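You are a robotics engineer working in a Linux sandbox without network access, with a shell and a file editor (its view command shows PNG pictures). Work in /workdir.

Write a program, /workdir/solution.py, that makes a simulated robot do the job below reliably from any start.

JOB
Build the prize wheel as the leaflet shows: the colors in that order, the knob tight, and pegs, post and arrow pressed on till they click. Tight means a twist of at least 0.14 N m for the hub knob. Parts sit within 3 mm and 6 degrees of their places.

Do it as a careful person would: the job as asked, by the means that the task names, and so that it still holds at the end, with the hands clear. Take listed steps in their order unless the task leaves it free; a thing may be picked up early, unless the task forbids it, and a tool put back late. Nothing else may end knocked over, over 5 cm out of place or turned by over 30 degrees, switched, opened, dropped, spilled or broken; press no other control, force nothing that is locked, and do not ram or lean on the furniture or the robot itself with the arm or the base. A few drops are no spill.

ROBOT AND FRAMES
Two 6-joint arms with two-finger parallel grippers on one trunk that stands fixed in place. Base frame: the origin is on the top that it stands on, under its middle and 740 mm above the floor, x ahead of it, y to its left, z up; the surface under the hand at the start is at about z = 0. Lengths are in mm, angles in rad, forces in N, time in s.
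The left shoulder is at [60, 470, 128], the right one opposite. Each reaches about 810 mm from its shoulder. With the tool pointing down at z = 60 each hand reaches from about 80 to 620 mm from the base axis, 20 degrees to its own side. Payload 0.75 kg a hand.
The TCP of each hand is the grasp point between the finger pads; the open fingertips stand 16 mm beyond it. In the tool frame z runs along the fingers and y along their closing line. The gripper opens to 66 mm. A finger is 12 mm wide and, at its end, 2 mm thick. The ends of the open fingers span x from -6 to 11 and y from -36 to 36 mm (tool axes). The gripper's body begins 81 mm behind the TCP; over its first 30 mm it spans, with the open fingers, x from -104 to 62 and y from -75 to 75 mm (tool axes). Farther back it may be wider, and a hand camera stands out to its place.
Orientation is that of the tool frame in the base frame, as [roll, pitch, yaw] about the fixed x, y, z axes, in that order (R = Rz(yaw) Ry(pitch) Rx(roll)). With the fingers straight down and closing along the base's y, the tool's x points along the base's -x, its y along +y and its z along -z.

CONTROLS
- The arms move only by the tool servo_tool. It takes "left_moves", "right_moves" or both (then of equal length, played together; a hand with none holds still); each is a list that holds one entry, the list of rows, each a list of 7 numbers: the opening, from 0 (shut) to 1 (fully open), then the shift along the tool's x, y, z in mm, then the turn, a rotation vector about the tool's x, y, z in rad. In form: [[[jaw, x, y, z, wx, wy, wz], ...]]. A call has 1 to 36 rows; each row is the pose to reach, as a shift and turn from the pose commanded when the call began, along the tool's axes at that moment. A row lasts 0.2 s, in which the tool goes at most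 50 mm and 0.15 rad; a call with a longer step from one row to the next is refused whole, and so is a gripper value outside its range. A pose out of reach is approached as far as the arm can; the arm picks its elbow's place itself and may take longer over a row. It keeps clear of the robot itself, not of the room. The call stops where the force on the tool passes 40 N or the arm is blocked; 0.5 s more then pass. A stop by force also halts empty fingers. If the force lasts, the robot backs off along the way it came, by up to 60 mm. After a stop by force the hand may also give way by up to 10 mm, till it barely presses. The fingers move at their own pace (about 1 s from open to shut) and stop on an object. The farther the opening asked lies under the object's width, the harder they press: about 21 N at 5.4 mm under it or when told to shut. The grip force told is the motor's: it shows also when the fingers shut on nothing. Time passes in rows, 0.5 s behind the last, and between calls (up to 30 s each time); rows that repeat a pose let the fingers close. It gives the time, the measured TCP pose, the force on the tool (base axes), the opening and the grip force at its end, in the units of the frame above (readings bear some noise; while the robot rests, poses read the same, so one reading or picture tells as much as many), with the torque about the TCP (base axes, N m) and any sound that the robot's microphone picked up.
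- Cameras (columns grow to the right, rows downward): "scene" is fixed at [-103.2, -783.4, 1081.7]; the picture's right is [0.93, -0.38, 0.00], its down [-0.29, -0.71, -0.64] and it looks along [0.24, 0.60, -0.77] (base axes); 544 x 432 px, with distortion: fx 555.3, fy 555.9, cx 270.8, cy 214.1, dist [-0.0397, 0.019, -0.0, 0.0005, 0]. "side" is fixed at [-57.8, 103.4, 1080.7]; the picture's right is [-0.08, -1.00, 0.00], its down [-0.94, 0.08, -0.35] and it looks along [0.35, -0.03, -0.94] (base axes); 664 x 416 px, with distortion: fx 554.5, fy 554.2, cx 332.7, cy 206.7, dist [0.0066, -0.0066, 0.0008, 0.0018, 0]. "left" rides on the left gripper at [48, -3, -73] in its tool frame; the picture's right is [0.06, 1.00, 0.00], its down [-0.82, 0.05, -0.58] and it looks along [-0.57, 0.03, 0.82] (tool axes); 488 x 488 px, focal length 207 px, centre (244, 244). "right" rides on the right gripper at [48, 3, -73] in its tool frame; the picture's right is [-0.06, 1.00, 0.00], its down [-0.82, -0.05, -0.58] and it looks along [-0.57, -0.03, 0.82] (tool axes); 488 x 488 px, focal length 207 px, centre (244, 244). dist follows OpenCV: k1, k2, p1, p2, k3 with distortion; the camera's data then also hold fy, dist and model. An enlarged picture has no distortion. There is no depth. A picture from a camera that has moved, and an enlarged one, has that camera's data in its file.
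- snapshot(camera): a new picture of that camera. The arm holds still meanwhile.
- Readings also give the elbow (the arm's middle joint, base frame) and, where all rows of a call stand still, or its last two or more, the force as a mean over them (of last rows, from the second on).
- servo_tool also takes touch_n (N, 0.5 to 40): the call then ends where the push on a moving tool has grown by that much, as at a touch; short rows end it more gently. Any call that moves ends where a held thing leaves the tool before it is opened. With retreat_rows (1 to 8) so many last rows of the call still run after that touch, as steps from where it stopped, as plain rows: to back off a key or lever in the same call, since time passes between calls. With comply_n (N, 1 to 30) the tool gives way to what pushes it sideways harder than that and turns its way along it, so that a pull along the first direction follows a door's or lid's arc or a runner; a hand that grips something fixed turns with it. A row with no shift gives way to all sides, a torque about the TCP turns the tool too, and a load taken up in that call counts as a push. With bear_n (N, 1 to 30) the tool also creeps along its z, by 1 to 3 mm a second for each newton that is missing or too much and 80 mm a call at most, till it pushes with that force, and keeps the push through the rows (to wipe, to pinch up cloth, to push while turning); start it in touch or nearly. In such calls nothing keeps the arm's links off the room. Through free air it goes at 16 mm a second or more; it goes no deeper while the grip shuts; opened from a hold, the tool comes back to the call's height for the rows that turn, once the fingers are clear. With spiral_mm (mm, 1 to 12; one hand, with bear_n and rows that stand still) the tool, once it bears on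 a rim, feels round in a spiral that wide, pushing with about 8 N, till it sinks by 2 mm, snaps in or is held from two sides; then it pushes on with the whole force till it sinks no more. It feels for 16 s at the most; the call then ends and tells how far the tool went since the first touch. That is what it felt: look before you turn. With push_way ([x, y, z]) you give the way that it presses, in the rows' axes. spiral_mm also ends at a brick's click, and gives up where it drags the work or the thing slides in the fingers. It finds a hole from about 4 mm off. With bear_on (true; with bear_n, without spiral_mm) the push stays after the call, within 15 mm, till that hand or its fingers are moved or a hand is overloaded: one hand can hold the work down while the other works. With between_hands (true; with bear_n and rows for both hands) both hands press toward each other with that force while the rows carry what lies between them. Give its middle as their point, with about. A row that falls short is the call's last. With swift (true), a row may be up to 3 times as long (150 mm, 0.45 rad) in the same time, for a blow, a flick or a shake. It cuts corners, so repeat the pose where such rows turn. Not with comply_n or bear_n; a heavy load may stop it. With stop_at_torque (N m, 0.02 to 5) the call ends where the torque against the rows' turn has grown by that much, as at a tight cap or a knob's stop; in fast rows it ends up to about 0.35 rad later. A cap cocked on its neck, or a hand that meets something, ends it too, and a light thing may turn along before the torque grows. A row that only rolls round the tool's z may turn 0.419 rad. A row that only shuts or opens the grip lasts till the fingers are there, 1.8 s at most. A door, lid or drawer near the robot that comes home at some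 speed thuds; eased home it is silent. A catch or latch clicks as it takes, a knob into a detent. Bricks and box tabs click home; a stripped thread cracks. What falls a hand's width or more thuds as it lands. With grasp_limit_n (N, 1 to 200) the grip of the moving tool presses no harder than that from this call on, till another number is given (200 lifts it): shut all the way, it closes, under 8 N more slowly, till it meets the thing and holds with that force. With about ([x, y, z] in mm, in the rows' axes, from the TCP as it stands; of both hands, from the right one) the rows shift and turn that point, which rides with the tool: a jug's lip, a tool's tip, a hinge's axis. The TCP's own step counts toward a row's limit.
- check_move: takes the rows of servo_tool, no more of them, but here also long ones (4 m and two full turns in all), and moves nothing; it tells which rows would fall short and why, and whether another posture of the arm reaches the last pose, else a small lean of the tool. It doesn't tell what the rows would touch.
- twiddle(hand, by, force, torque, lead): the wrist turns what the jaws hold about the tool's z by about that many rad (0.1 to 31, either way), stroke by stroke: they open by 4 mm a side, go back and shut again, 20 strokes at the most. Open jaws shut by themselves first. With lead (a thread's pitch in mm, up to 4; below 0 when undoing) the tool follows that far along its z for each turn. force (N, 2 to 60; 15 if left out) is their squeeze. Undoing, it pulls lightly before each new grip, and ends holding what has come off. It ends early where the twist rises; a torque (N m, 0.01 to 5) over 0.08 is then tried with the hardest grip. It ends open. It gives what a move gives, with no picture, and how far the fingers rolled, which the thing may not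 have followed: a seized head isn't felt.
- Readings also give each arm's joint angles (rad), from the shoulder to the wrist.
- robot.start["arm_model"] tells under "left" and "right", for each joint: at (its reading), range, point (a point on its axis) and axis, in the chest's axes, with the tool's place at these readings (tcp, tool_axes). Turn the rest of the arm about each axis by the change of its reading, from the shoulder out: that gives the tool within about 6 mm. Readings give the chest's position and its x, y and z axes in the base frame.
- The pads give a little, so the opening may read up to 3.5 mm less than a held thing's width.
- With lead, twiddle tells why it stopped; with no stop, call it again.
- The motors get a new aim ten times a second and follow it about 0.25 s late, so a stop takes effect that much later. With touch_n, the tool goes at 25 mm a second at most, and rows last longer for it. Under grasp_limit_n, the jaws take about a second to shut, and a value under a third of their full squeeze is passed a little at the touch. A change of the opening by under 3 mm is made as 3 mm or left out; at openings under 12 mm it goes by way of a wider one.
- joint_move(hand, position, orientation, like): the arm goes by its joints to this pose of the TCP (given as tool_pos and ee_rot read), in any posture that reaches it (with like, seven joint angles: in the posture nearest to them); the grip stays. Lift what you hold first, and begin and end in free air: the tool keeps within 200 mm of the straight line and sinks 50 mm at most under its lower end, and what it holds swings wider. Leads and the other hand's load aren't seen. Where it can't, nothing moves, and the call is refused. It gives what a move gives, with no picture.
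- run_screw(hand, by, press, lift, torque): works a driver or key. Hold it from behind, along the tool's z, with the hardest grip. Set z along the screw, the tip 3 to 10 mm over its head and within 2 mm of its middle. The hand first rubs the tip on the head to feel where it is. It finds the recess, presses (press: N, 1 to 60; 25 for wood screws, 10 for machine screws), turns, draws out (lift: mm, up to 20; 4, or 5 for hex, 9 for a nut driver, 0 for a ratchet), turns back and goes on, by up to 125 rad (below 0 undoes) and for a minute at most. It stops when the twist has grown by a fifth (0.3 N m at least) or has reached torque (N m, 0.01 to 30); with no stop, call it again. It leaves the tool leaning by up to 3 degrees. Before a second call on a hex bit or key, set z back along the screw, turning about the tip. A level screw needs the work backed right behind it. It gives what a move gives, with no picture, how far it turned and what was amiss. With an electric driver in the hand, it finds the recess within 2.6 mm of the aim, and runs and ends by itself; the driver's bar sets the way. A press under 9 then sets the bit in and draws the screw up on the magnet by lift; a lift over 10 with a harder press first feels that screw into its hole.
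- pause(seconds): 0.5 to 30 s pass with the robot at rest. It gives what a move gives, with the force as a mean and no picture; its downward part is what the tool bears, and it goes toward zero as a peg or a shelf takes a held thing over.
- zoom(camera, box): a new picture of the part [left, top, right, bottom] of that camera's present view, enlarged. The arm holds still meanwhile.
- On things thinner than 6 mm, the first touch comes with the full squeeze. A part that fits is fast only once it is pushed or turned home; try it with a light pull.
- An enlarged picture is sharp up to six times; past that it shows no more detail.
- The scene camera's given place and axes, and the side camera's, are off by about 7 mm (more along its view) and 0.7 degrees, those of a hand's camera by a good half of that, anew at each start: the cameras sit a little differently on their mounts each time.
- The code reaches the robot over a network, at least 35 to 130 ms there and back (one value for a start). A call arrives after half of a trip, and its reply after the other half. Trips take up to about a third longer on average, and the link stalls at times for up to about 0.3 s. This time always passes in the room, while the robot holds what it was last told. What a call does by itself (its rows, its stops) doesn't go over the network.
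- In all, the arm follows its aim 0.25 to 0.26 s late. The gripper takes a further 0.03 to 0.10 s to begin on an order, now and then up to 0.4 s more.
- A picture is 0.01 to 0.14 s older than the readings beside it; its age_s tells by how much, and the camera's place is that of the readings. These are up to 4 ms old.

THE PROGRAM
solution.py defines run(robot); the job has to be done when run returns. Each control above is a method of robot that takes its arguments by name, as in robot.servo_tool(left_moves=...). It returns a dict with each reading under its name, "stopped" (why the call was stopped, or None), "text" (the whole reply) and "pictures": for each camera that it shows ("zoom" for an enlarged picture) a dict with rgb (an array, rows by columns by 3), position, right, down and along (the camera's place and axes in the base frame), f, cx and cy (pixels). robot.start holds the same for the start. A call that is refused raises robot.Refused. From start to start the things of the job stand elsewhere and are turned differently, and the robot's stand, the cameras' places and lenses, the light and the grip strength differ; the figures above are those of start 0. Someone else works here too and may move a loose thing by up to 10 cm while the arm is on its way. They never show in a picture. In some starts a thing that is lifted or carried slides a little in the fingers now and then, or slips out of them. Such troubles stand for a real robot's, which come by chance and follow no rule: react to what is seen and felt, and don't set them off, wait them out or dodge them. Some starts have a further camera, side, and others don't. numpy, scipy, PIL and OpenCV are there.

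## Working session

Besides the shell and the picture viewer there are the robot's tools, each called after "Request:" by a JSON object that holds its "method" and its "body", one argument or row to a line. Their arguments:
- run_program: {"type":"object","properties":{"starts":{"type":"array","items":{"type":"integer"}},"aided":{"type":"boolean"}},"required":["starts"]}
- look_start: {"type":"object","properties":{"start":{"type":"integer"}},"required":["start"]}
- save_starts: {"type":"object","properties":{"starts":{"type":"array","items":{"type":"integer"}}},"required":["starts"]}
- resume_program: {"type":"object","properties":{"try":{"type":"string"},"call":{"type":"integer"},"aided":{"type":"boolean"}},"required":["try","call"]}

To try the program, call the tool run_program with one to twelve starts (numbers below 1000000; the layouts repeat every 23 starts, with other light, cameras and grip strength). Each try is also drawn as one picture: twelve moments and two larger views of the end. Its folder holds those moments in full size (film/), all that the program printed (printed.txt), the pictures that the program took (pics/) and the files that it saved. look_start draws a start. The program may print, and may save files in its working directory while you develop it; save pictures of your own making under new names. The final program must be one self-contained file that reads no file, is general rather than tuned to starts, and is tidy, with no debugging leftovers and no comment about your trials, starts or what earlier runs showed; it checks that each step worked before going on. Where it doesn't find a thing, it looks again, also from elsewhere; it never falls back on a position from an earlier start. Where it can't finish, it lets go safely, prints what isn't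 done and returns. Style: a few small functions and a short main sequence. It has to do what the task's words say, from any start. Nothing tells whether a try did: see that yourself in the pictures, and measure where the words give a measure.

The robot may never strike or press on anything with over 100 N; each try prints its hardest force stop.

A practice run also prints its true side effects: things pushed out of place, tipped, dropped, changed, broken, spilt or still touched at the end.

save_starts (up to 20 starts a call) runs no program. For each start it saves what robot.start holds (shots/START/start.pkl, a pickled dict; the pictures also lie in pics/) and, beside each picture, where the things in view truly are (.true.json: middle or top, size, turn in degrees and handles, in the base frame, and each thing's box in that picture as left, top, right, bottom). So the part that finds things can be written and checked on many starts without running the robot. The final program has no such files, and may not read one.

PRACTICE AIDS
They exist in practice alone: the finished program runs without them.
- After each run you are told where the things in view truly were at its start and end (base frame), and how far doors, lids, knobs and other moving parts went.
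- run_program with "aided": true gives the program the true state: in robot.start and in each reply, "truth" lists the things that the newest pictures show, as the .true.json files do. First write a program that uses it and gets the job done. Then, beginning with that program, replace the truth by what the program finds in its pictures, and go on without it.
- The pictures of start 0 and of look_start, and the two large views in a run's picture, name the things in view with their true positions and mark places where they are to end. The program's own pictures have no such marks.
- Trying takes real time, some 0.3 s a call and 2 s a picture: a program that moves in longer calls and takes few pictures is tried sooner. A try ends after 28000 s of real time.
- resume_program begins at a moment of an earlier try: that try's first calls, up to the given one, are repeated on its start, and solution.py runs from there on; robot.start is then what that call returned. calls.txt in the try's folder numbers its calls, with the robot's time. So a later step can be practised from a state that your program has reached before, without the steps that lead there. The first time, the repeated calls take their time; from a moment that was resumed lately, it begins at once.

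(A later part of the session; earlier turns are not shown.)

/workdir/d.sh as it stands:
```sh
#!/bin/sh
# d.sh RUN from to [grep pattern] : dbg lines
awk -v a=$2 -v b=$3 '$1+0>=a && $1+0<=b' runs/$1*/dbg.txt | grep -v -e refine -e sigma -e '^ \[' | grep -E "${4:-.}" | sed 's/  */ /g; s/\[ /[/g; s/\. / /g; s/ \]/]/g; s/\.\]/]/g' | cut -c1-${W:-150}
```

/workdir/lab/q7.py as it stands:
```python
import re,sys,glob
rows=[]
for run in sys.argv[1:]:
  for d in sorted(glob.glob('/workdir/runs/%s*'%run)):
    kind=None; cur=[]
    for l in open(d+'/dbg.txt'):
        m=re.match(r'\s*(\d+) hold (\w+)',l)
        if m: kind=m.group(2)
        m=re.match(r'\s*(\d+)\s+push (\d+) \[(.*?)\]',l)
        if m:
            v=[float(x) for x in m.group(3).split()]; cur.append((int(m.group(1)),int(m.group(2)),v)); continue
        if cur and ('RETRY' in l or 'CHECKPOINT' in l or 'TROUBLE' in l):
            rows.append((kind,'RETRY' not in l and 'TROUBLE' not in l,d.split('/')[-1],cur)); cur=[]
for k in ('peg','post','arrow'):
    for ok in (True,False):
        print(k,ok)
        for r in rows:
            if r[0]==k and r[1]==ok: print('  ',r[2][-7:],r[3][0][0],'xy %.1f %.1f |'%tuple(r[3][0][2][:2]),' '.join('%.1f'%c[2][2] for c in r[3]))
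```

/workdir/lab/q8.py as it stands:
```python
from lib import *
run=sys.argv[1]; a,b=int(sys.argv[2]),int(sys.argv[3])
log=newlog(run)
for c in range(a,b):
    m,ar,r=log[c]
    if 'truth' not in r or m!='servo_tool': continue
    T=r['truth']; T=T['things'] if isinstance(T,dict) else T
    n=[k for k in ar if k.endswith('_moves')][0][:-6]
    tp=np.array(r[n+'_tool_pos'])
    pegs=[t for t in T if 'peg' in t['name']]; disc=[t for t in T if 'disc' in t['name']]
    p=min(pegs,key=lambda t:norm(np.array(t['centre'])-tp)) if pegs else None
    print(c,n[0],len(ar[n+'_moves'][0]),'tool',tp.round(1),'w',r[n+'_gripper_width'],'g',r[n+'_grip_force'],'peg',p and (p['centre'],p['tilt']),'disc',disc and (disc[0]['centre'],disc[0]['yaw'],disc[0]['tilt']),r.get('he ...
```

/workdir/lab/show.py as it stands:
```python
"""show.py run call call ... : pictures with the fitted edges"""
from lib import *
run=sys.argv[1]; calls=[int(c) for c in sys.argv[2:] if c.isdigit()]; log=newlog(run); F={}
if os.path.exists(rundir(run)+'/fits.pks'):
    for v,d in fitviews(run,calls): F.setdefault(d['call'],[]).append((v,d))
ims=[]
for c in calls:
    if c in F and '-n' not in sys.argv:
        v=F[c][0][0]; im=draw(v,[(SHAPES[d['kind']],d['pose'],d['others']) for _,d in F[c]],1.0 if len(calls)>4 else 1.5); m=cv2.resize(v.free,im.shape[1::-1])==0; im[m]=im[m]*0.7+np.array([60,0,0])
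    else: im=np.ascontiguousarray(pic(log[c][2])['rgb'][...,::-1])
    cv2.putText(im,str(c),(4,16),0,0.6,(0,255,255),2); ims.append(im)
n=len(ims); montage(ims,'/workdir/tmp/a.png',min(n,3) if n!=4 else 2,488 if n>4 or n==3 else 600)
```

```bash
cd /workdir; sed -i "s/'xy %.1f %.1f |'%tuple(r\[3\]\[0\]\[2\]\[:2\])/'xy %.1f %.1f -> %.1f %.1f |'%(*r[3][0][2][:2],*r[3][1][2][:2])/" lab/q7.py; python3 lab/q7.py 041; W=200 ./d.sh 041_start29 0 9999 'stopped in' | grep -v -e "it sank" -e snapped| head -5
```

```text
peg True
   start25 689 xy 0.4 0.1 -> -0.2 -2.0 | 9.2 1.3 1.2 1.1 -2.1
   start25 735 xy 0.0 1.0 -> 1.2 0.4 | 7.5 -2.4
   start25 771 xy 0.8 2.5 -> 1.2 2.9 | 6.7 -1.3 -1.8
   start25 818 xy 0.6 -0.7 -> 1.3 1.3 | 7.8 -2.4
   start25 848 xy 1.7 -1.0 -> 3.7 -0.4 | 8.3 -1.9
   start25 898 xy 0.9 -1.7 -> 2.1 -0.4 | 6.8 1.1 0.9 0.2 -0.1 -3.7
   start27 875 xy -0.0 0.7 -> 0.6 0.1 | 7.2 1.1 1.1 0.8 0.3 -1.9 -3.8
   start27 907 xy 1.6 -0.8 -> 2.1 -0.7 | 9.6 -0.7
   start27 954 xy -0.5 1.1 -> 0.1 1.0 | 7.3 -1.5
   start27 1003 xy 0.3 0.2 -> 1.8 -1.6 | 7.4 -2.0
   start27 1051 xy -0.4 -2.5 -> 3.2 -3.3 | 8.5 3.0 2.5 2.3 -1.8
   start27 1101 xy 0.8 -0.1 -> 1.4 1.0 | 7.8 -0.7 -0.9 -2.2
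   start29 600 xy 0.1 0.1 -> 1.7 0.2 | 8.5 -1.4
   start29 631 xy -0.3 1.0 -> -3.2 5.4 | 6.7 2.2 1.9 1.6 1.2 1.0 0.1 -3.3
   start29 677 xy 0.6 2.1 -> 0.8 1.6 | 7.2 -1.6
   start29 734 xy 1.4 1.0 -> 2.3 1.6 | 8.0 -1.7
   start29 766 xy -0.5 -2.6 -> 0.8 -0.8 | 7.8 0.1 0.0 -0.4
   start29 818 xy 0.3 0.9 -> 0.1 2.5 | 8.3 -1.0
   start34 556 xy -0.3 0.8 -> 0.8 0.8 | 7.8 -2.2
   start34 583 xy 1.9 0.4 -> 1.9 1.7 | 6.4 -1.8
   start34 637 xy 2.2 -0.8 -> 2.5 1.0 | 7.3 -1.4
   start34 677 xy -0.3 0.4 -> 2.8 4.2 | 7.8 -1.5
peg False
   start34 745 xy -0.6 2.7 -> 0.2 -2.1 | 7.3 -6.9
   start34 1033 xy -0.0 2.1 -> -1.8 2.5 | 7.9 2.0 1.9 1.8 1.4 1.4 1.4 1.1 0.5 -0.1 -5.6
   start34 1239 xy 0.5 1.7 -> -2.8 0.9 | 8.0 3.1 3.1 2.8 1.8 1.7 0.5 0.4 -1.9
post True
   start25 940 xy -0.8 -0.4 -> -0.7 -0.3 | 12.4 0.6 0.7 0.6 0.6 0.3 -0.9
   start27 1154 xy 0.1 -1.0 -> -0.5 -1.1 | 10.3 4.2 1.4 1.4 1.4 1.4 1.2 1.2 1.1 0.9 0.1
   start29 856 xy -1.0 -0.7 -> -0.4 -0.1 | 11.6 2.0 2.1 1.7 1.7 1.3 0.4
post False
arrow True
   start25 988 xy -1.4 0.1 -> -0.0 -0.2 | 10.4 3.9 3.8 3.7 3.5 3.4 3.3 2.6
   start27 1188 xy 0.2 -0.7 -> -0.0 0.0 | 9.2 2.6 2.2 2.2 2.1 2.3 2.4 2.2 2.2 1.2
   start29 910 xy 0.9 0.6 -> 0.9 0.9 | 5.3 3.0 2.8 2.7 2.6 2.5 2.5 2.5 2.4 1.2
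arrow False
 857 TEXT servo_tool the left tool went since the first touch: [0.6, -0.5, -0.4] / stopped in row 2 (left hand): the force on the tool passed its limit at 40 N (the readings are from after the stop); 
```

```bash
cd /workdir && W=130 ./d.sh 041_start34 640 1500 'plan|TROUBLE|FURTHER|CHECK|drag|found again|SLID|examine' | awk '{k=$2 $3; if (k==p && $2=="examine") n++; else n=0; p=k; if (n<3) print}' | head -120
```

```text
 642 CHECKPOINT peg cpu 197
 642 plan peg right 35 3.5 
 645 examine peg 145 0.9 [-0.17 21.17 -0.93 -0 0 3.09]
 645 plan peg right 35 3.3 
 648 examine peg 104 1.0 [0.25 -0.58 0 0 -0 -0]
 651 examine peg 99 1.0 [0.04 -0.48 0.49 0 0 -0]
 682 CHECKPOINT peg cpu 200
 682 plan peg left 55 5.6 ('RELAY', array([259., 255]))
 685 examine peg 94 1.0 [-0.53 -0.36 -0.36 -0 0 0.06]
 688 examine peg 109 1.0 [0.21 0.46 0.01 0 -0 -0.01]
 701 CHECKPOINT peg cpu 206
 701 plan peg left 5 1.6 
 704 examine peg 90 0.96 [1.19 1.59 -0.36 -0 -0 0]
 707 examine peg 109 1.0 [-0.07 -0.06 -0.19 0 0 -0]
 713 hold peg 63 1.0 [-7.37 -0.62 9.88 0 -0.3 -0.02] 11.6 SLID
 748 TROUBLE the peg does not click
 748 CHECKPOINT trouble cpu 211
 752 hold peg 41 1.0 [-8.69 -0.05 1.75 0.01 -0.2 -0] 11.6 SLID
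 773 examine peg 126 0.93 [-3.73 -6.14 -0.47 0 0 -0.01]
 806 plan peg right 58 8.4 ('RELAY', array([204.53, 5.5]))
 809 examine peg 142 0.98 [-15.46 15.22 -0.4 -0 0 -3.08]
 818 examine peg 99 0.98 [0.31 -0.53 0.23 -0 -0 -0]
 819 drag peg right 1.0 [25.84 22.39 0] [-0.12 -0.21 -0.97]
 866 plan peg right 57 7.4 ('RELAY', array([204.53, 5.5]))
 868 examine peg 0 0.0 [-6 0 0.13 -0 -0 0]
 870 found again? peg [180 -330] [154.16 -351.69 6.48] 0.98
 872 examine peg 102 1.0 [0.41 -0.31 -0.22 0 0 -0.05]
 888 examine peg 99 0.98 [0.05 0.06 0.13 -0 -0 -0]
 889 drag peg right 1.0 [25.78 22.36 0] [-0.12 -0.21 -0.97]
 939 plan peg right 57 7.4 ('RELAY', array([204.53, 5.5]))
 941 examine peg 0 0.0 [-6 0 0.11 -0 -0 0]
 943 found again? peg [180 -330] [154.64 -351.55 6.48] 1.0
 945 examine peg 97 0.98 [0.08 -0.45 0 0 -0 -0.06]
 975 examine peg 100 1.0 [-0.1 0.09 -0.28 0 0 -0]
 976 drag peg right 1.0 [25.82 22.4 0] [-0.12 -0.21 -0.97]
 981 TROUBLE no hand gets at the peg
 981 CHECKPOINT trouble cpu 242
1004 examine peg 0 0.0 [-3 5.2 0.3 -0 -0 0]
1006 found again? peg [180 -330] [154.76 -351.77 6.48] 1.0
1008 examine peg 103 1.0 [-0.42 -0.38 -0.34 0 0 -0.02]
1008 plan peg left 0 4.7 
1011 examine peg 93 1.0 [-0.03 0.29 0.08 -0 -0 0]
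1014 examine peg 107 1.0 [0.16 0.08 0.07 0 -0 -0]
1045 TROUBLE the peg does not click
1045 CHECKPOINT trouble cpu 256
1049 hold peg 61 0.8 [-4.69 -0.03 -11.56 -0 0.67 0] 11.6 SLID
1071 examine peg 113 0.84 [7 -5.72 -0.15 -0 -0 0.03]
1081 examine peg 97 0.98 [-0.07 -0.26 0.1 -0 -0 0]
1082 drag peg right 1.54 [25.9 -22.41 0] [-0.24 -0.42 -0.88]
1105 plan peg right 37 8.1 
1107 examine peg 11 0.11 [-1.51 0.37 0.26 -0 -0 0.01]
1109 found again? peg [180 -375] [154.53 -354.52 6.5] 0.98
1111 examine peg 103 1.0 [-14.68 15.63 -0.2 -0 0 -3.12]
1125 examine peg 99 0.98 [-0.08 0.22 -0.08 0 0 -0]
1126 drag peg right 1.53 [-19.98 24.56 0] [-0.24 -0.42 -0.88]
1146 plan peg right 57 8.6 ('RELAY', array([204.53, 5.5]))
1148 examine peg 0 0.0 [-6 0 0.28 -0 -0 0]
1150 found again? peg [135 -330] [155.34 -354.07 6.47] 1.0
1152 examine peg 101 1.0 [-0.12 -0.68 -0.25 0 0 -0.02]
1164 examine peg 100 1.0 [-0.02 -0.23 0.04 -0 -0 -0]
1165 drag peg right 1.54 [25.01 -19.81 0] [-0.24 -0.42 -0.88]
1188 plan peg right 37 8.1 
1190 examine peg 12 0.12 [-5.05 -1.58 0.22 -0 -0 -0.09]
1192 found again? peg [180 -375] [154.9 -355.79 6.49] 0.98
1194 examine peg 101 1.0 [-14.77 15.43 -0.22 -0 0 -3.12]
1194 TROUBLE no hand gets at the peg
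1194 CHECKPOINT trouble cpu 287
1217 examine peg 97 0.99 [0.04 0.02 0.13 -0 -0 -0.01]
1217 plan peg left 11 4.4 
1220 examine peg 93 1.0 [0.93 -0.33 0 0 0 -0]
1223 examine peg 107 1.0 [-0.27 0.15 0.24 -0 -0 -0]
1250 TROUBLE the left arm stopped in row 4 (left hand): the held thing left the tool; the commanded pose is now the measured one
1250 CHECKPOINT trouble cpu 300
1271 examine peg 3 0.05 [-0.71 -0.84 -0.06 0.02 -0.04 -0.02]
1273 found again? peg [304.43 119.97] [360.23 80.36 59.34] 0.75
1275 examine peg 63 0.57 [-4.05 5.15 0.47 0 -0.13 -0.01]
1280 found again? peg [304.43 119.97] [362.11 81.59 52.26] 0.79
1282 examine peg 50 0.6 [-5.49 -0.89 0.08 0 -0.01 -0.06]
1286 found again? peg [304.43 119.97] [315.68 96.98 58.77] 0.8
1288 examine peg 75 0.56 [-0.28 -0.21 -0.12 0.08 -0 0.08]
1294 found again? peg [304.43 119.97] [596.85 305.81 6.53] 0.71
1296 examine peg 62 0.46 [3.12 5.53 -0.1 -0 -0 0]
1300 found again? peg [304.43 119.97] [314.04 94.18 56.45] 0.87
1302 examine peg 61 0.67 [11.08 -24.87 -0.73 -0.01 0.03 -3.09]
1319 found again? peg [304.43 119.97] [360.4 93.12 57.8] 0.96
1322 examine peg 68 0.6 [-27.11 1.4 2.48 0.18 0.01 -3]
1322 found again? peg [304.43 119.97] [319.79 -53.93 6.5] 0.76
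1325 examine peg 0 0.0 [0 0 0 -0 0 -0]
1340 found again? peg [304.43 119.97] [356.66 96.89 57.62] 0.94
1342 examine peg 57 0.71 [-21.42 -0.18 -4.8 0.09 -0 3.12]
1361 examine peg 96 0.99 [0.05 0.07 -0.12 0 0 0]
1362 drag peg right 1.54 [24.54 -18.87 0] [-0.24 -0.42 -0.88]
1385 plan peg right 6 7.6 
1387 examine peg 11 0.12 [-1.13 8.8 0.23 -0 -0 0.02]
1389 found again? peg [180 -375] [156.02 -356.49 6.49] 0.96
1391 examine peg 97 0.99 [-15.77 15.01 -0.15 0 -0 3.12]
1404 examine peg 98 0.99 [0.28 -0.07 -0.14 0 0 0]
1405 drag peg right 1.53 [-21.05 27.15 0] [-0.24 -0.42 -0.88]
1426 plan peg right 57 8.4 ('RELAY', array([204.53, 5.5]))
1428 examine peg 0 0.0 [-6 0 0.3 -0 -0 0]
1430 found again? peg [135 -330] [155.9 -356.15 6.49] 1.0
1432 examine peg 99 0.99 [-0.48 -1.07 -0.25 0 0 0.03]
1440 examine peg 98 0.98 [0.06 -0.21 0.15 -0 -0 -0]
1441 drag peg right 1.54 [24.31 -17.77 0] [-0.24 -0.42 -0.88]
1470 plan peg right 6 7.6 
1472 examine peg 17 0.18 [-6.05 1.9 0.12 -0 -0 0.12]
1474 found again? peg [180 -375] [156.52 -357.58 6.51] 0.98
1476 examine peg 101 1.0 [-15.92 14.73 -0.26 0 -0 3.09]
1476 TROUBLE no hand gets at the peg
1476 CHECKPOINT trouble cpu 373
1499 examine peg 98 1.0 [0.07 -0.04 -0.04 -0 -0 0]
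```

```bash
cd /workdir/lab && python3 q8.py 041_start34 1236 1253 | cut -c1-160; python3 q8.py 041_start34 1030 1046 | cut -c1-160;  python3 q8.py 041_start34 742 749 | cut -c1-160; python3 show.py 041_start34 1229 1232 1271 1288 1302 1342
```

```text
1237 l 6 tool [303.8 119.2  77. ] w 11.6 g 28.7 peg ([309.0, 107.0, 67.0], 1) disc ([358.0, 26.0, 45.0], -58.0, 0) 
1238 l 2 tool [305.1 118.6  78.1] w 11.6 g 28.3 peg ([310.0, 107.0, 68.0], 1) disc ([358.0, 26.0, 45.0], -58.0, 0) 
1239 l 9 tool [304.  119.2  71.2] w 11.6 g 29.2 peg ([309.0, 107.0, 61.0], 1) disc ([358.0, 26.0, 45.0], -58.0, 2) 
1240 l 2 tool [302.1 122.4  66.1] w 11.6 g 28.6 peg ([308.0, 109.0, 57.0], 16) disc ([358.0, 26.0, 45.0], -58.0, 2) 
1242 l 4 tool [302.  122.5  66.1] w 11.6 g 29.1 peg ([308.0, 109.0, 57.0], 16) disc ([358.0, 26.0, 45.0], -58.0, 2) 
1243 l 4 tool [302.6 122.8  65.8] w 11.6 g 28.2 peg ([308.0, 110.0, 57.0], 17) disc ([358.0, 26.0, 45.0], -59.0, 2) 
1244 l 4 tool [302.7 123.5  64.9] w 11.6 g 29.1 peg ([309.0, 110.0, 56.0], 19) disc ([358.0, 26.0, 45.0], -59.0, 2) 
1245 l 4 tool [303.  123.8  64.8] w 11.6 g 28.1 peg ([309.0, 110.0, 56.0], 19) disc ([358.0, 26.0, 45.0], -59.0, 2) 
1246 l 4 tool [303.5 124.5  63.7] w 11.6 g 29.4 peg ([309.0, 111.0, 56.0], 21) disc ([358.0, 26.0, 45.0], -60.0, 2) 
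1247 l 4 tool [303.5 124.7  63.6] w 11.6 g 28.8 peg ([310.0, 111.0, 56.0], 22) disc ([358.0, 26.0, 45.0], -60.0, 2) 
1248 l 4 tool [302.9 126.4  61.4] w 11.6 g 29.2 peg ([309.0, 112.0, 55.0], 28) disc ([358.0, 26.0, 45.0], -59.0, 2) 
1249 l 4 tool [297.9 133.8  38.9] w 0.0 g 21.6 peg ([314.0, 95.0, 62.0], 0) disc ([358.0, 26.0, 45.0], -60.0, 0) 
1252 l 3 tool [298.1 133.7  39.2] w 6.1 g 0.0 peg ([314.0, 95.0, 62.0], 0) disc ([358.0, 26.0, 45.0], -60.0, 0) 
1030 l 6 tool [305.4 114.9  79.2] w 11.6 g 29.5 peg ([308.0, 107.0, 66.0], 1) disc ([358.0, 26.0, 45.0], -57.0, 0) 
1031 l 2 tool [305.2 115.3  78.7] w 11.6 g 29.3 peg ([308.0, 107.0, 66.0], 0) disc ([358.0, 26.0, 45.0], -57.0, 0) 
1032 l 2 tool [305.7 114.7  79.6] w 11.6 g 28.8 peg ([308.0, 106.0, 67.0], 0) disc ([358.0, 26.0, 45.0], -57.0, 0) 
1033 l 8 tool [305.3 115.2  73.9] w 11.6 g 28.7 peg ([308.0, 107.0, 61.0], 1) disc ([358.0, 26.0, 45.0], -57.0, 2) 
1034 l 2 tool [305.5 117.2  67.9] w 11.6 g 28.9 peg ([308.0, 108.0, 57.0], 11) disc ([358.0, 26.0, 45.0], -58.0, 2) 
1036 l 4 tool [305.5 117.2  67.8] w 11.6 g 28.7 peg ([308.0, 108.0, 57.0], 11) disc ([358.0, 26.0, 45.0], -58.0, 2) 
1037 l 4 tool [305.6 117.3  67.8] w 11.6 g 28.8 peg ([308.0, 108.0, 56.0], 11) disc ([358.0, 26.0, 45.0], -58.0, 2) 
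1038 l 4 tool [305.6 117.3  67.4] w 11.6 g 29.0 peg ([308.0, 108.0, 56.0], 11) disc ([358.0, 26.0, 45.0], -58.0, 2) 
1039 l 4 tool [305.7 117.3  67.4] w 11.6 g 29.0 peg ([309.0, 108.0, 56.0], 11) disc ([358.0, 26.0, 45.0], -58.0, 2) 
1040 l 4 tool [306.2 117.7  67.4] w 11.6 g 29.1 peg ([309.0, 108.0, 56.0], 11) disc ([358.0, 26.0, 45.0], -59.0, 2) 
1041 l 4 tool [306.2 118.1  67.1] w 11.6 g 28.7 peg ([309.0, 109.0, 56.0], 13) disc ([358.0, 26.0, 45.0], -59.0, 2) 
1042 l 4 tool [306.3 118.4  66.5] w 11.6 g 28.4 peg ([309.0, 109.0, 55.0], 14) disc ([358.0, 26.0, 45.0], -59.0, 2) 
1043 l 4 tool [306.6 118.8  66. ] w 11.6 g 28.8 peg ([310.0, 109.0, 55.0], 15) disc ([358.0, 26.0, 45.0], -59.0, 2) 
1044 l 4 tool [306.  121.5  60.6] w 11.6 g 29.2 peg ([309.0, 109.0, 55.0], 17) disc ([358.0, 26.0, 45.0], -59.0, 2) 
1045 l 4 tool [304.7 119.9  61.9] w 11.6 g 28.9 peg ([308.0, 108.0, 57.0], 11) disc ([358.0, 26.0, 45.0], -58.0, 1) 
742 l 2 tool [321.5 127.1  84.4] w 11.6 g 29.4 peg ([322.0, 114.0, 68.0], 5) disc ([358.0, 26.0, 45.0], -66.0, 0) 
743 l 2 tool [321.5 127.2  84.3] w 11.6 g 28.9 peg ([322.0, 115.0, 68.0], 5) disc ([358.0, 26.0, 45.0], -66.0, 0) 
744 l 2 tool [321.8 128.5  83.1] w 11.6 g 28.8 peg ([322.0, 116.0, 67.0], 4) disc ([358.0, 26.0, 45.0], -66.0, 0) 
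745 l 8 tool [321.8 127.8  77.3] w 11.6 g 28.3 peg ([322.0, 115.0, 61.0], 4) disc ([358.0, 26.0, 45.0], -66.0, 1) 
746 l 2 tool [316.7 127.9  62.9] w 11.6 g 29.0 peg ([317.0, 114.0, 52.0], 26) disc ([358.0, 26.0, 45.0], -57.0, 2) 
748 l 4 tool [316.7 128.   63. ] w 11.6 g 28.6 peg ([317.0, 114.0, 52.0], 26) disc ([358.0, 26.0, 45.0], -57.0, 2) Traceback (most recent call last):
  File "/workdir/lab/show.py", line 10, in <module>
    else: im=np.ascontiguousarray(pic(log[c][2])['rgb'][...,::-1])
                                  ~~~^^^^^^^^^^^
  File "/workdir/lab/lib.py", line 39, in pic
    def pic(r): return r['pictures'].get('zoom') or list(r['pictures'].values())[0]
                                                    ~~~~~~~~~~~~~~~~~~~~~~~~~~~~^^^
IndexError: list index out of range
```

View /workdir/tmp/a.png

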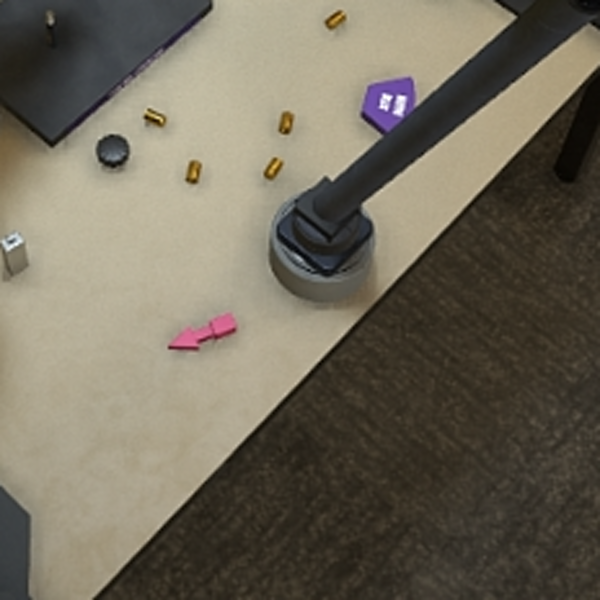

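```bash
cd /workdir/lab && python3 show.py 041_start34 1271 1275 1288 1302 1322 1342
```

```text
(no output)
```

View /workdir/tmp/a.png

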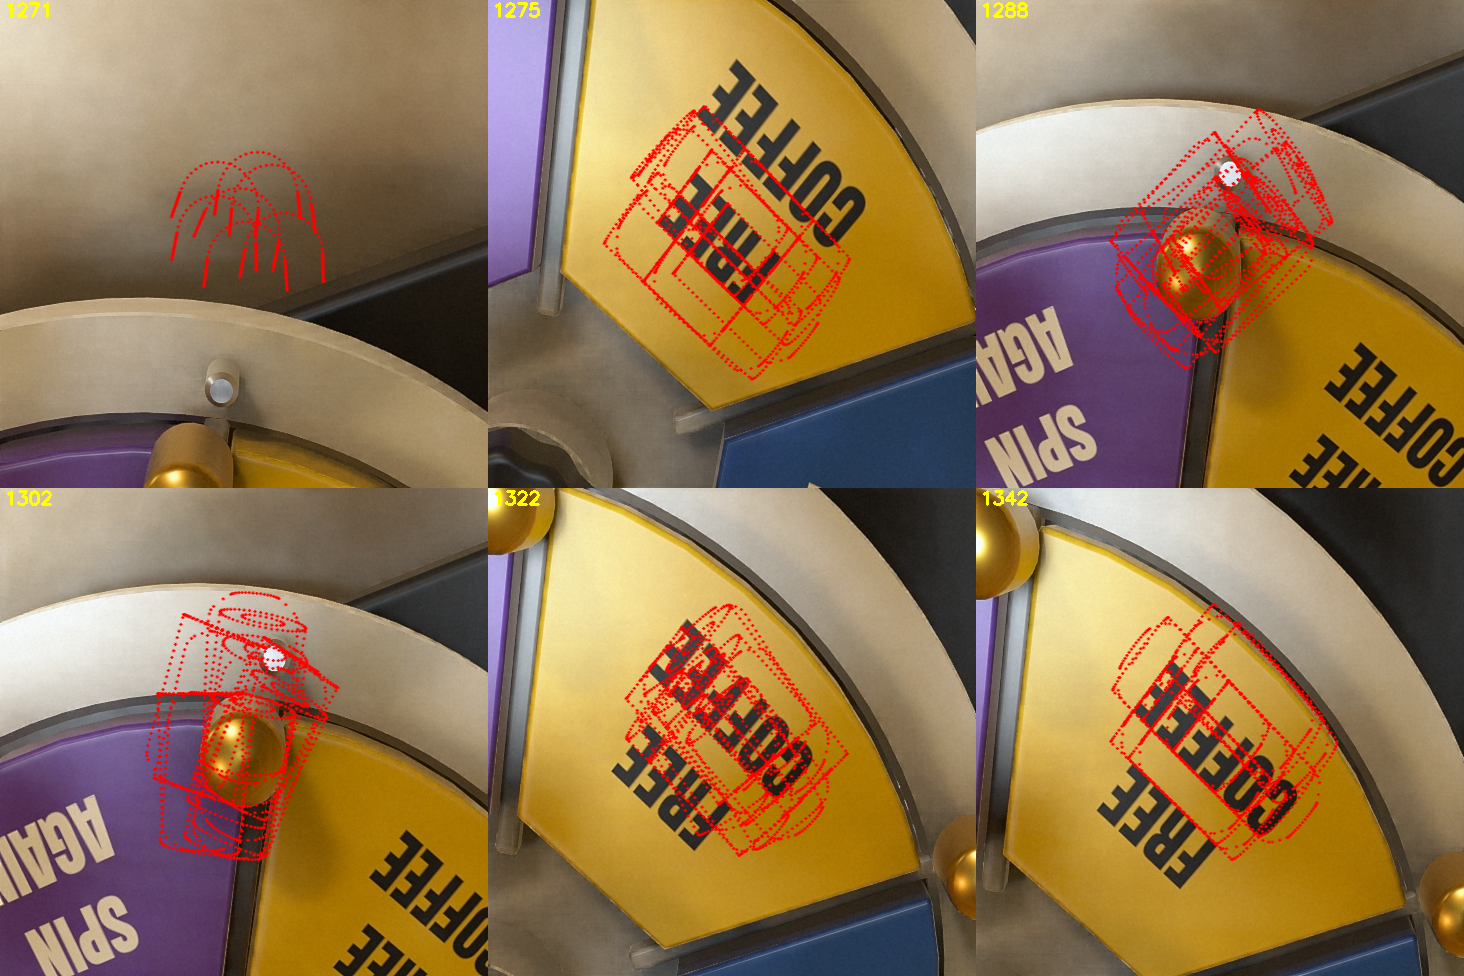

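```bash
cd /workdir && cat runs/03[678]*/dbg.txt runs/041*/dbg.txt | grep ' examine ' | sed -E 's/.*examine (red |blue |green |yellow |orange |purple )?([a-z]+) ([0-9]+) ([0-9.]+).*/\2 \4/' | python3 -c "
import sys,collections,numpy as np
D=collections.defaultdict(list)
for l in sys.stdin:
    k,s=l.split(); D[k].append(float(s))
for k,v in D.items():
    v=np.sort(v); print(k,len(v),'low:',[x for x in v if 0.45<x<0.9])
"; cat lab/show.py | head -5; sed -n 110,191p src/i_bench.py
```

```text
bearing 38 low: [np.float64(0.84), np.float64(0.86)]
disc 54 low: []
knob 36 low: []
wedge 263 low: [np.float64(0.81), np.float64(0.81), np.float64(0.81), np.float64(0.82), np.float64(0.83), np.float64(0.83), np.float64(0.84), np.float64(0.84), np.float64(0.85), np.float64(0.85), np.float64(0.85), np.float64(0.85), np.float64(0.86), np.float64(0.86), np.float64(0.86), np.float64(0.86), np.float64(0.86), np.float64(0.87), np.float64(0.87), np.float64(0.88), np.float64(0.89), np.float64(0.89), np.float64(0.89), np.float64(0.89), np.float64(0.89), np.float64(0.89), np.float64(0.89), np.float64(0.89)]
peg 371 low: [np.float64(0.46), np.float64(0.56), np.float64(0.57), np.float64(0.59), np.float64(0.59), np.float64(0.6), np.float64(0.6), np.float64(0.62), np.float64(0.67), np.float64(0.71), np.float64(0.73), np.float64(0.77), np.float64(0.8), np.float64(0.81), np.float64(0.81), np.float64(0.82), np.float64(0.83), np.float64(0.84)]
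post 23 low: [np.float64(0.69), np.float64(0.83), np.float64(0.83), np.float64(0.86), np.float64(0.89), np.float64(0.89), np.float64(0.89)]
arrow 44 low: [np.float64(0.57), np.float64(0.7), np.float64(0.74), np.float64(0.76), np.float64(0.79), np.float64(0.8), np.float64(0.81), np.float64(0.81), np.float64(0.81), np.float64(0.83), np.float64(0.85), np.float64(0.85), np.float64(0.86), np.float64(0.86), np.float64(0.87), np.float64(0.88), np.float64(0.88), np.float64(0.88), np.float64(0.88), np.float64(0.88), np.float64(0.89), np.float64(0.89), np.float64(0.89), np.float64(0.89)]
"""show.py run call call ... : pictures with the fitted edges"""
from lib import *
run=sys.argv[1]; calls=[int(c) for c in sys.argv[2:] if c.isdigit()]; log=newlog(run); F={}
if os.path.exists(rundir(run)+'/fits.pks'):
    for v,d in fitviews(run,calls): F.setdefault(d['call'],[]).append((v,d))

def calibrate(bench):
    """Learns where the hands and their cameras truly are, from many views of the large parts; tells if that worked."""
    found = rough_base(bench.views)
    if not found:
        return False
    base = Thing("base", max(found, key=lambda pair: pair[1].count)[1].pose, usual_rest("base"))
    bench.views += filter(None, [bench.view(arm, base.pose[:3, 3] * (1, 1, 0), 240, *angles) for arm in bench.arms for angles in ANGLES])
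    found = rough_base(bench.views)
    if min(sum(view.arm == name for view, _ in found) for name in SIDE) < 3:
        return False
    refine(bench, [Sighting(view, 0, result) for view, result in found], [base])
    things = [base]
    for slack, reach, more in ((6, 9, ()), (3, 5, ("disc", "wedge")), (1.5, 2, ())):
        for kind in more:
            things += search(bench.views, kind, FIXTURES + [thing.solid for thing in things], PARTS[kind], least=0.5)
        sightings = []
        for view, (key, thing) in itertools.product(bench.views, enumerate(things)):
            if norm(thing.middle - view.eye) < 480:
                result = fit_part([view], thing.kind, thing.pose, slack * np.array([1, 1, 1, 0.0033, 0.0033, 0.005]), reach)
                if result.count > (15 if thing.kind == "wedge" else 60) and result.share > 0.65:
                    sightings.append(Sighting(view, key, result))
        agreed = refine(bench, sightings, things) if sightings else 0
    bench.things = [base]
    return agreed > 0.75


def touch_off(bench, arm):
    """Learns the length of a hand's fingers by a light touch on the table."""
    room = bench.room()
    spots, _ = room.free_spots(40)
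    for spot in spots[np.argsort(norm(spots - (330, 130 * SIDE[arm.name])))]:
        tool = flat(*spot, np.arctan2(*(spot - shoulder(arm.name)[:2])[::-1]), 8) @ DOWN @ pose(-TIPS)
        if room.approach_cost(arm, tool, 20, 20) < 3:
            arm.jaw = 20
            bench.travel(arm, tool)
            come_down(arm, tool)
            for depth in (6, 5, 4):
                arm.dip(depth)
                if apply(arm.model.tool(arm.goal), TIPS)[2] < apply(arm.tool, TIPS)[2] - 4:
                    break
            arm.model.longer += np.clip(apply(arm.tool, finger_points(arm.width))[:, 2].min(), -5, 6)
            dbg('touch', arm.name, spot, arm.model.longer, depth, arm.reply[arm.name + '_force'])  #D
            arm.dip(-10)
            return


def find_parts(bench, all_ways=False):
    """Adds the parts that the views show and that are not known yet; returns what is still missing."""
    if not bench.colours:
        leaflet, bench.colours = find_leaflet(bench.views)
        if leaflet:
            bench.leaflet = leaflet_steps(424), leaflet.pose
    board = SHAPES["leaflet"], bench.leaflet[1]
    for kind, count in PARTS.items():
        for way in range(len(RESTS[kind]) if all_ways else 1):
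            if len(bench.all(kind)) < count:
                for thing in search(bench.views, kind, bench.solids() + [board], count + 4, way=way):
                    sure = thing.share > 0.86 and len(near(bench.views, thing.middle)) > 1
                    if len(bench.all(kind)) < count and (sure or verify(bench, thing)):
                        bench.things.append(thing)
    name_colours(bench.all("wedge"))
    return [kind for kind, count in PARTS.items() if len(bench.all(kind)) < count] + ["leaflet"] * (not bench.colours)


def get_to_know(bench):
    for yaw in (0, 0.6, -0.6):
        bench.things, bench.views = [], survey(bench, SURVEY, 330, yaw)
        if calibrate(bench):
            break
    else:
        raise Trouble("the base was not found")
    missing = find_parts(bench)
    for yaw in (0.8, -0.8):
        if missing:
            dbg('missing', missing)  #D
            bench.views += survey(bench, SECOND_SURVEY, 260, yaw)
            missing = find_parts(bench, yaw < 0)
    for arm in bench.arms[::-1]:
        touch_off(bench, arm)
    dbg(' '.join('%s(%d,%d)%.2f' % (t, *t.middle[:2], t.share) for t in bench.things), missing)  #D
    return missing
```

```bash
cd /workdir && for r in 041_start25 041_start34; do n=$(./d.sh $r 0 9999 'purple wedge is not' | head -1 | awk '{print $1}'); W=130 ./d.sh $r $((n-32)) $((n+50)) 'purple|dip|down|hover' | head -24; echo; done
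```

```text
 614 hold purple wedge 193 0.99 [0.33 0.2 -0.25 0 -0 0] 49.8 
 616 hold purple wedge 192 0.99 [0.33 0.2 -0.22 0 -0 0] 49.8 
 620 CHECKPOINT purple wedge cpu 197
 620 plan purple wedge left 10 0.6 
 623 examine purple wedge 201 0.95 [0.46 0.21 -0.35 0 -0 0.01]
 626 examine purple wedge 188 0.86 [0.53 0.82 0.3 -0 -0 0]
 628 hover 1 0.96 [-0.74 0.21 -0.01]
 632 hold purple wedge 176 0.92 [-0.17 0.05 0.1 -0 -0 0.01] 50.1 
 634 hold purple wedge 132 0.99 [6.26 -0.18 0.29 -0.01 -0.04 -0.02] 49.8 SLID
 637 hold purple wedge 133 0.97 [0.16 -0.26 -0.05 -0 -0 -0.02] 49.8 
 641 hover 2 1.6 [0.14 -0.38 -0.04]
 642 dip [-0.76 1.02 1.94] [-10.7, 8.7, -0.5]
 643 down [-0.39 0.82 0.98] [-3.0, 3.5, 5.5]
 646 seat purple wedge 102 0.87 [2.08 0.51 0.95 -0.03 -0.1 -0.01] True
 646 TROUBLE the purple wedge is not on its seat
 664 seat purple wedge 355 0.96 [1.15 0.82 -1.15 0.02 0.02 0] True
 674 hover 1 1.6 [0.1 0.66 -0.34]
 688 hover 2 0.99 [0.24 0.24 0.02]

 364 dip [0.15 0.23 -0.96] [-5.1, -9.2, 2.3]
 364 down [0.15 0.23 -0.96] [-5.1, -9.2, 2.3]
 367 plan purple wedge right 9 1.8 
 370 examine purple wedge 217 0.99 [-0.48 0.36 -0.08 -0 -0 0]
 373 examine purple wedge 234 1.0 [-0.01 -0.25 -0.19 0 0 -0]
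 375 hover 1 3.8 [-0.19 -0.53 0.08]
 380 hold purple wedge 184 0.94 [0.54 -0.15 -0.62 -0 -0.01 0] 50.3 
 383 hold purple wedge 203 0.95 [0.29 -0.04 -0.69 0 0 0] 50.3 
 386 hold purple wedge 200 0.94 [0.26 0.1 -0.55 0 0 0.01] 50.3 
 391 hover 3 2.8 [-0.27 -0.06 -0.05]
 392 dip [0.43 0.27 1.53] [-6.3, -17.3, -0.3]
 393 down [0.09 0.33 -0.28] [-6.4, -14.2, 0.5]
 396 seat purple wedge 121 0.93 [-0.02 -0.24 -0.82 -0.01 -0 -0] False
 396 TROUBLE the purple wedge is not on its seat
 415 seat purple wedge 397 0.95 [-0.46 0.05 -0.5 0 0.02 -0] True
 424 hover 1 3.08 [0.7 -0.37 -0.04]
 440 hover 3 2.32 [0.25 0.12 0.02]
 441 dip [0.44 0.21 1.85] [-10.8, -13.9, -1.7]
 442 down [0.1 -0.1 0.08] [-3.7, -5.2, 3.6]
```

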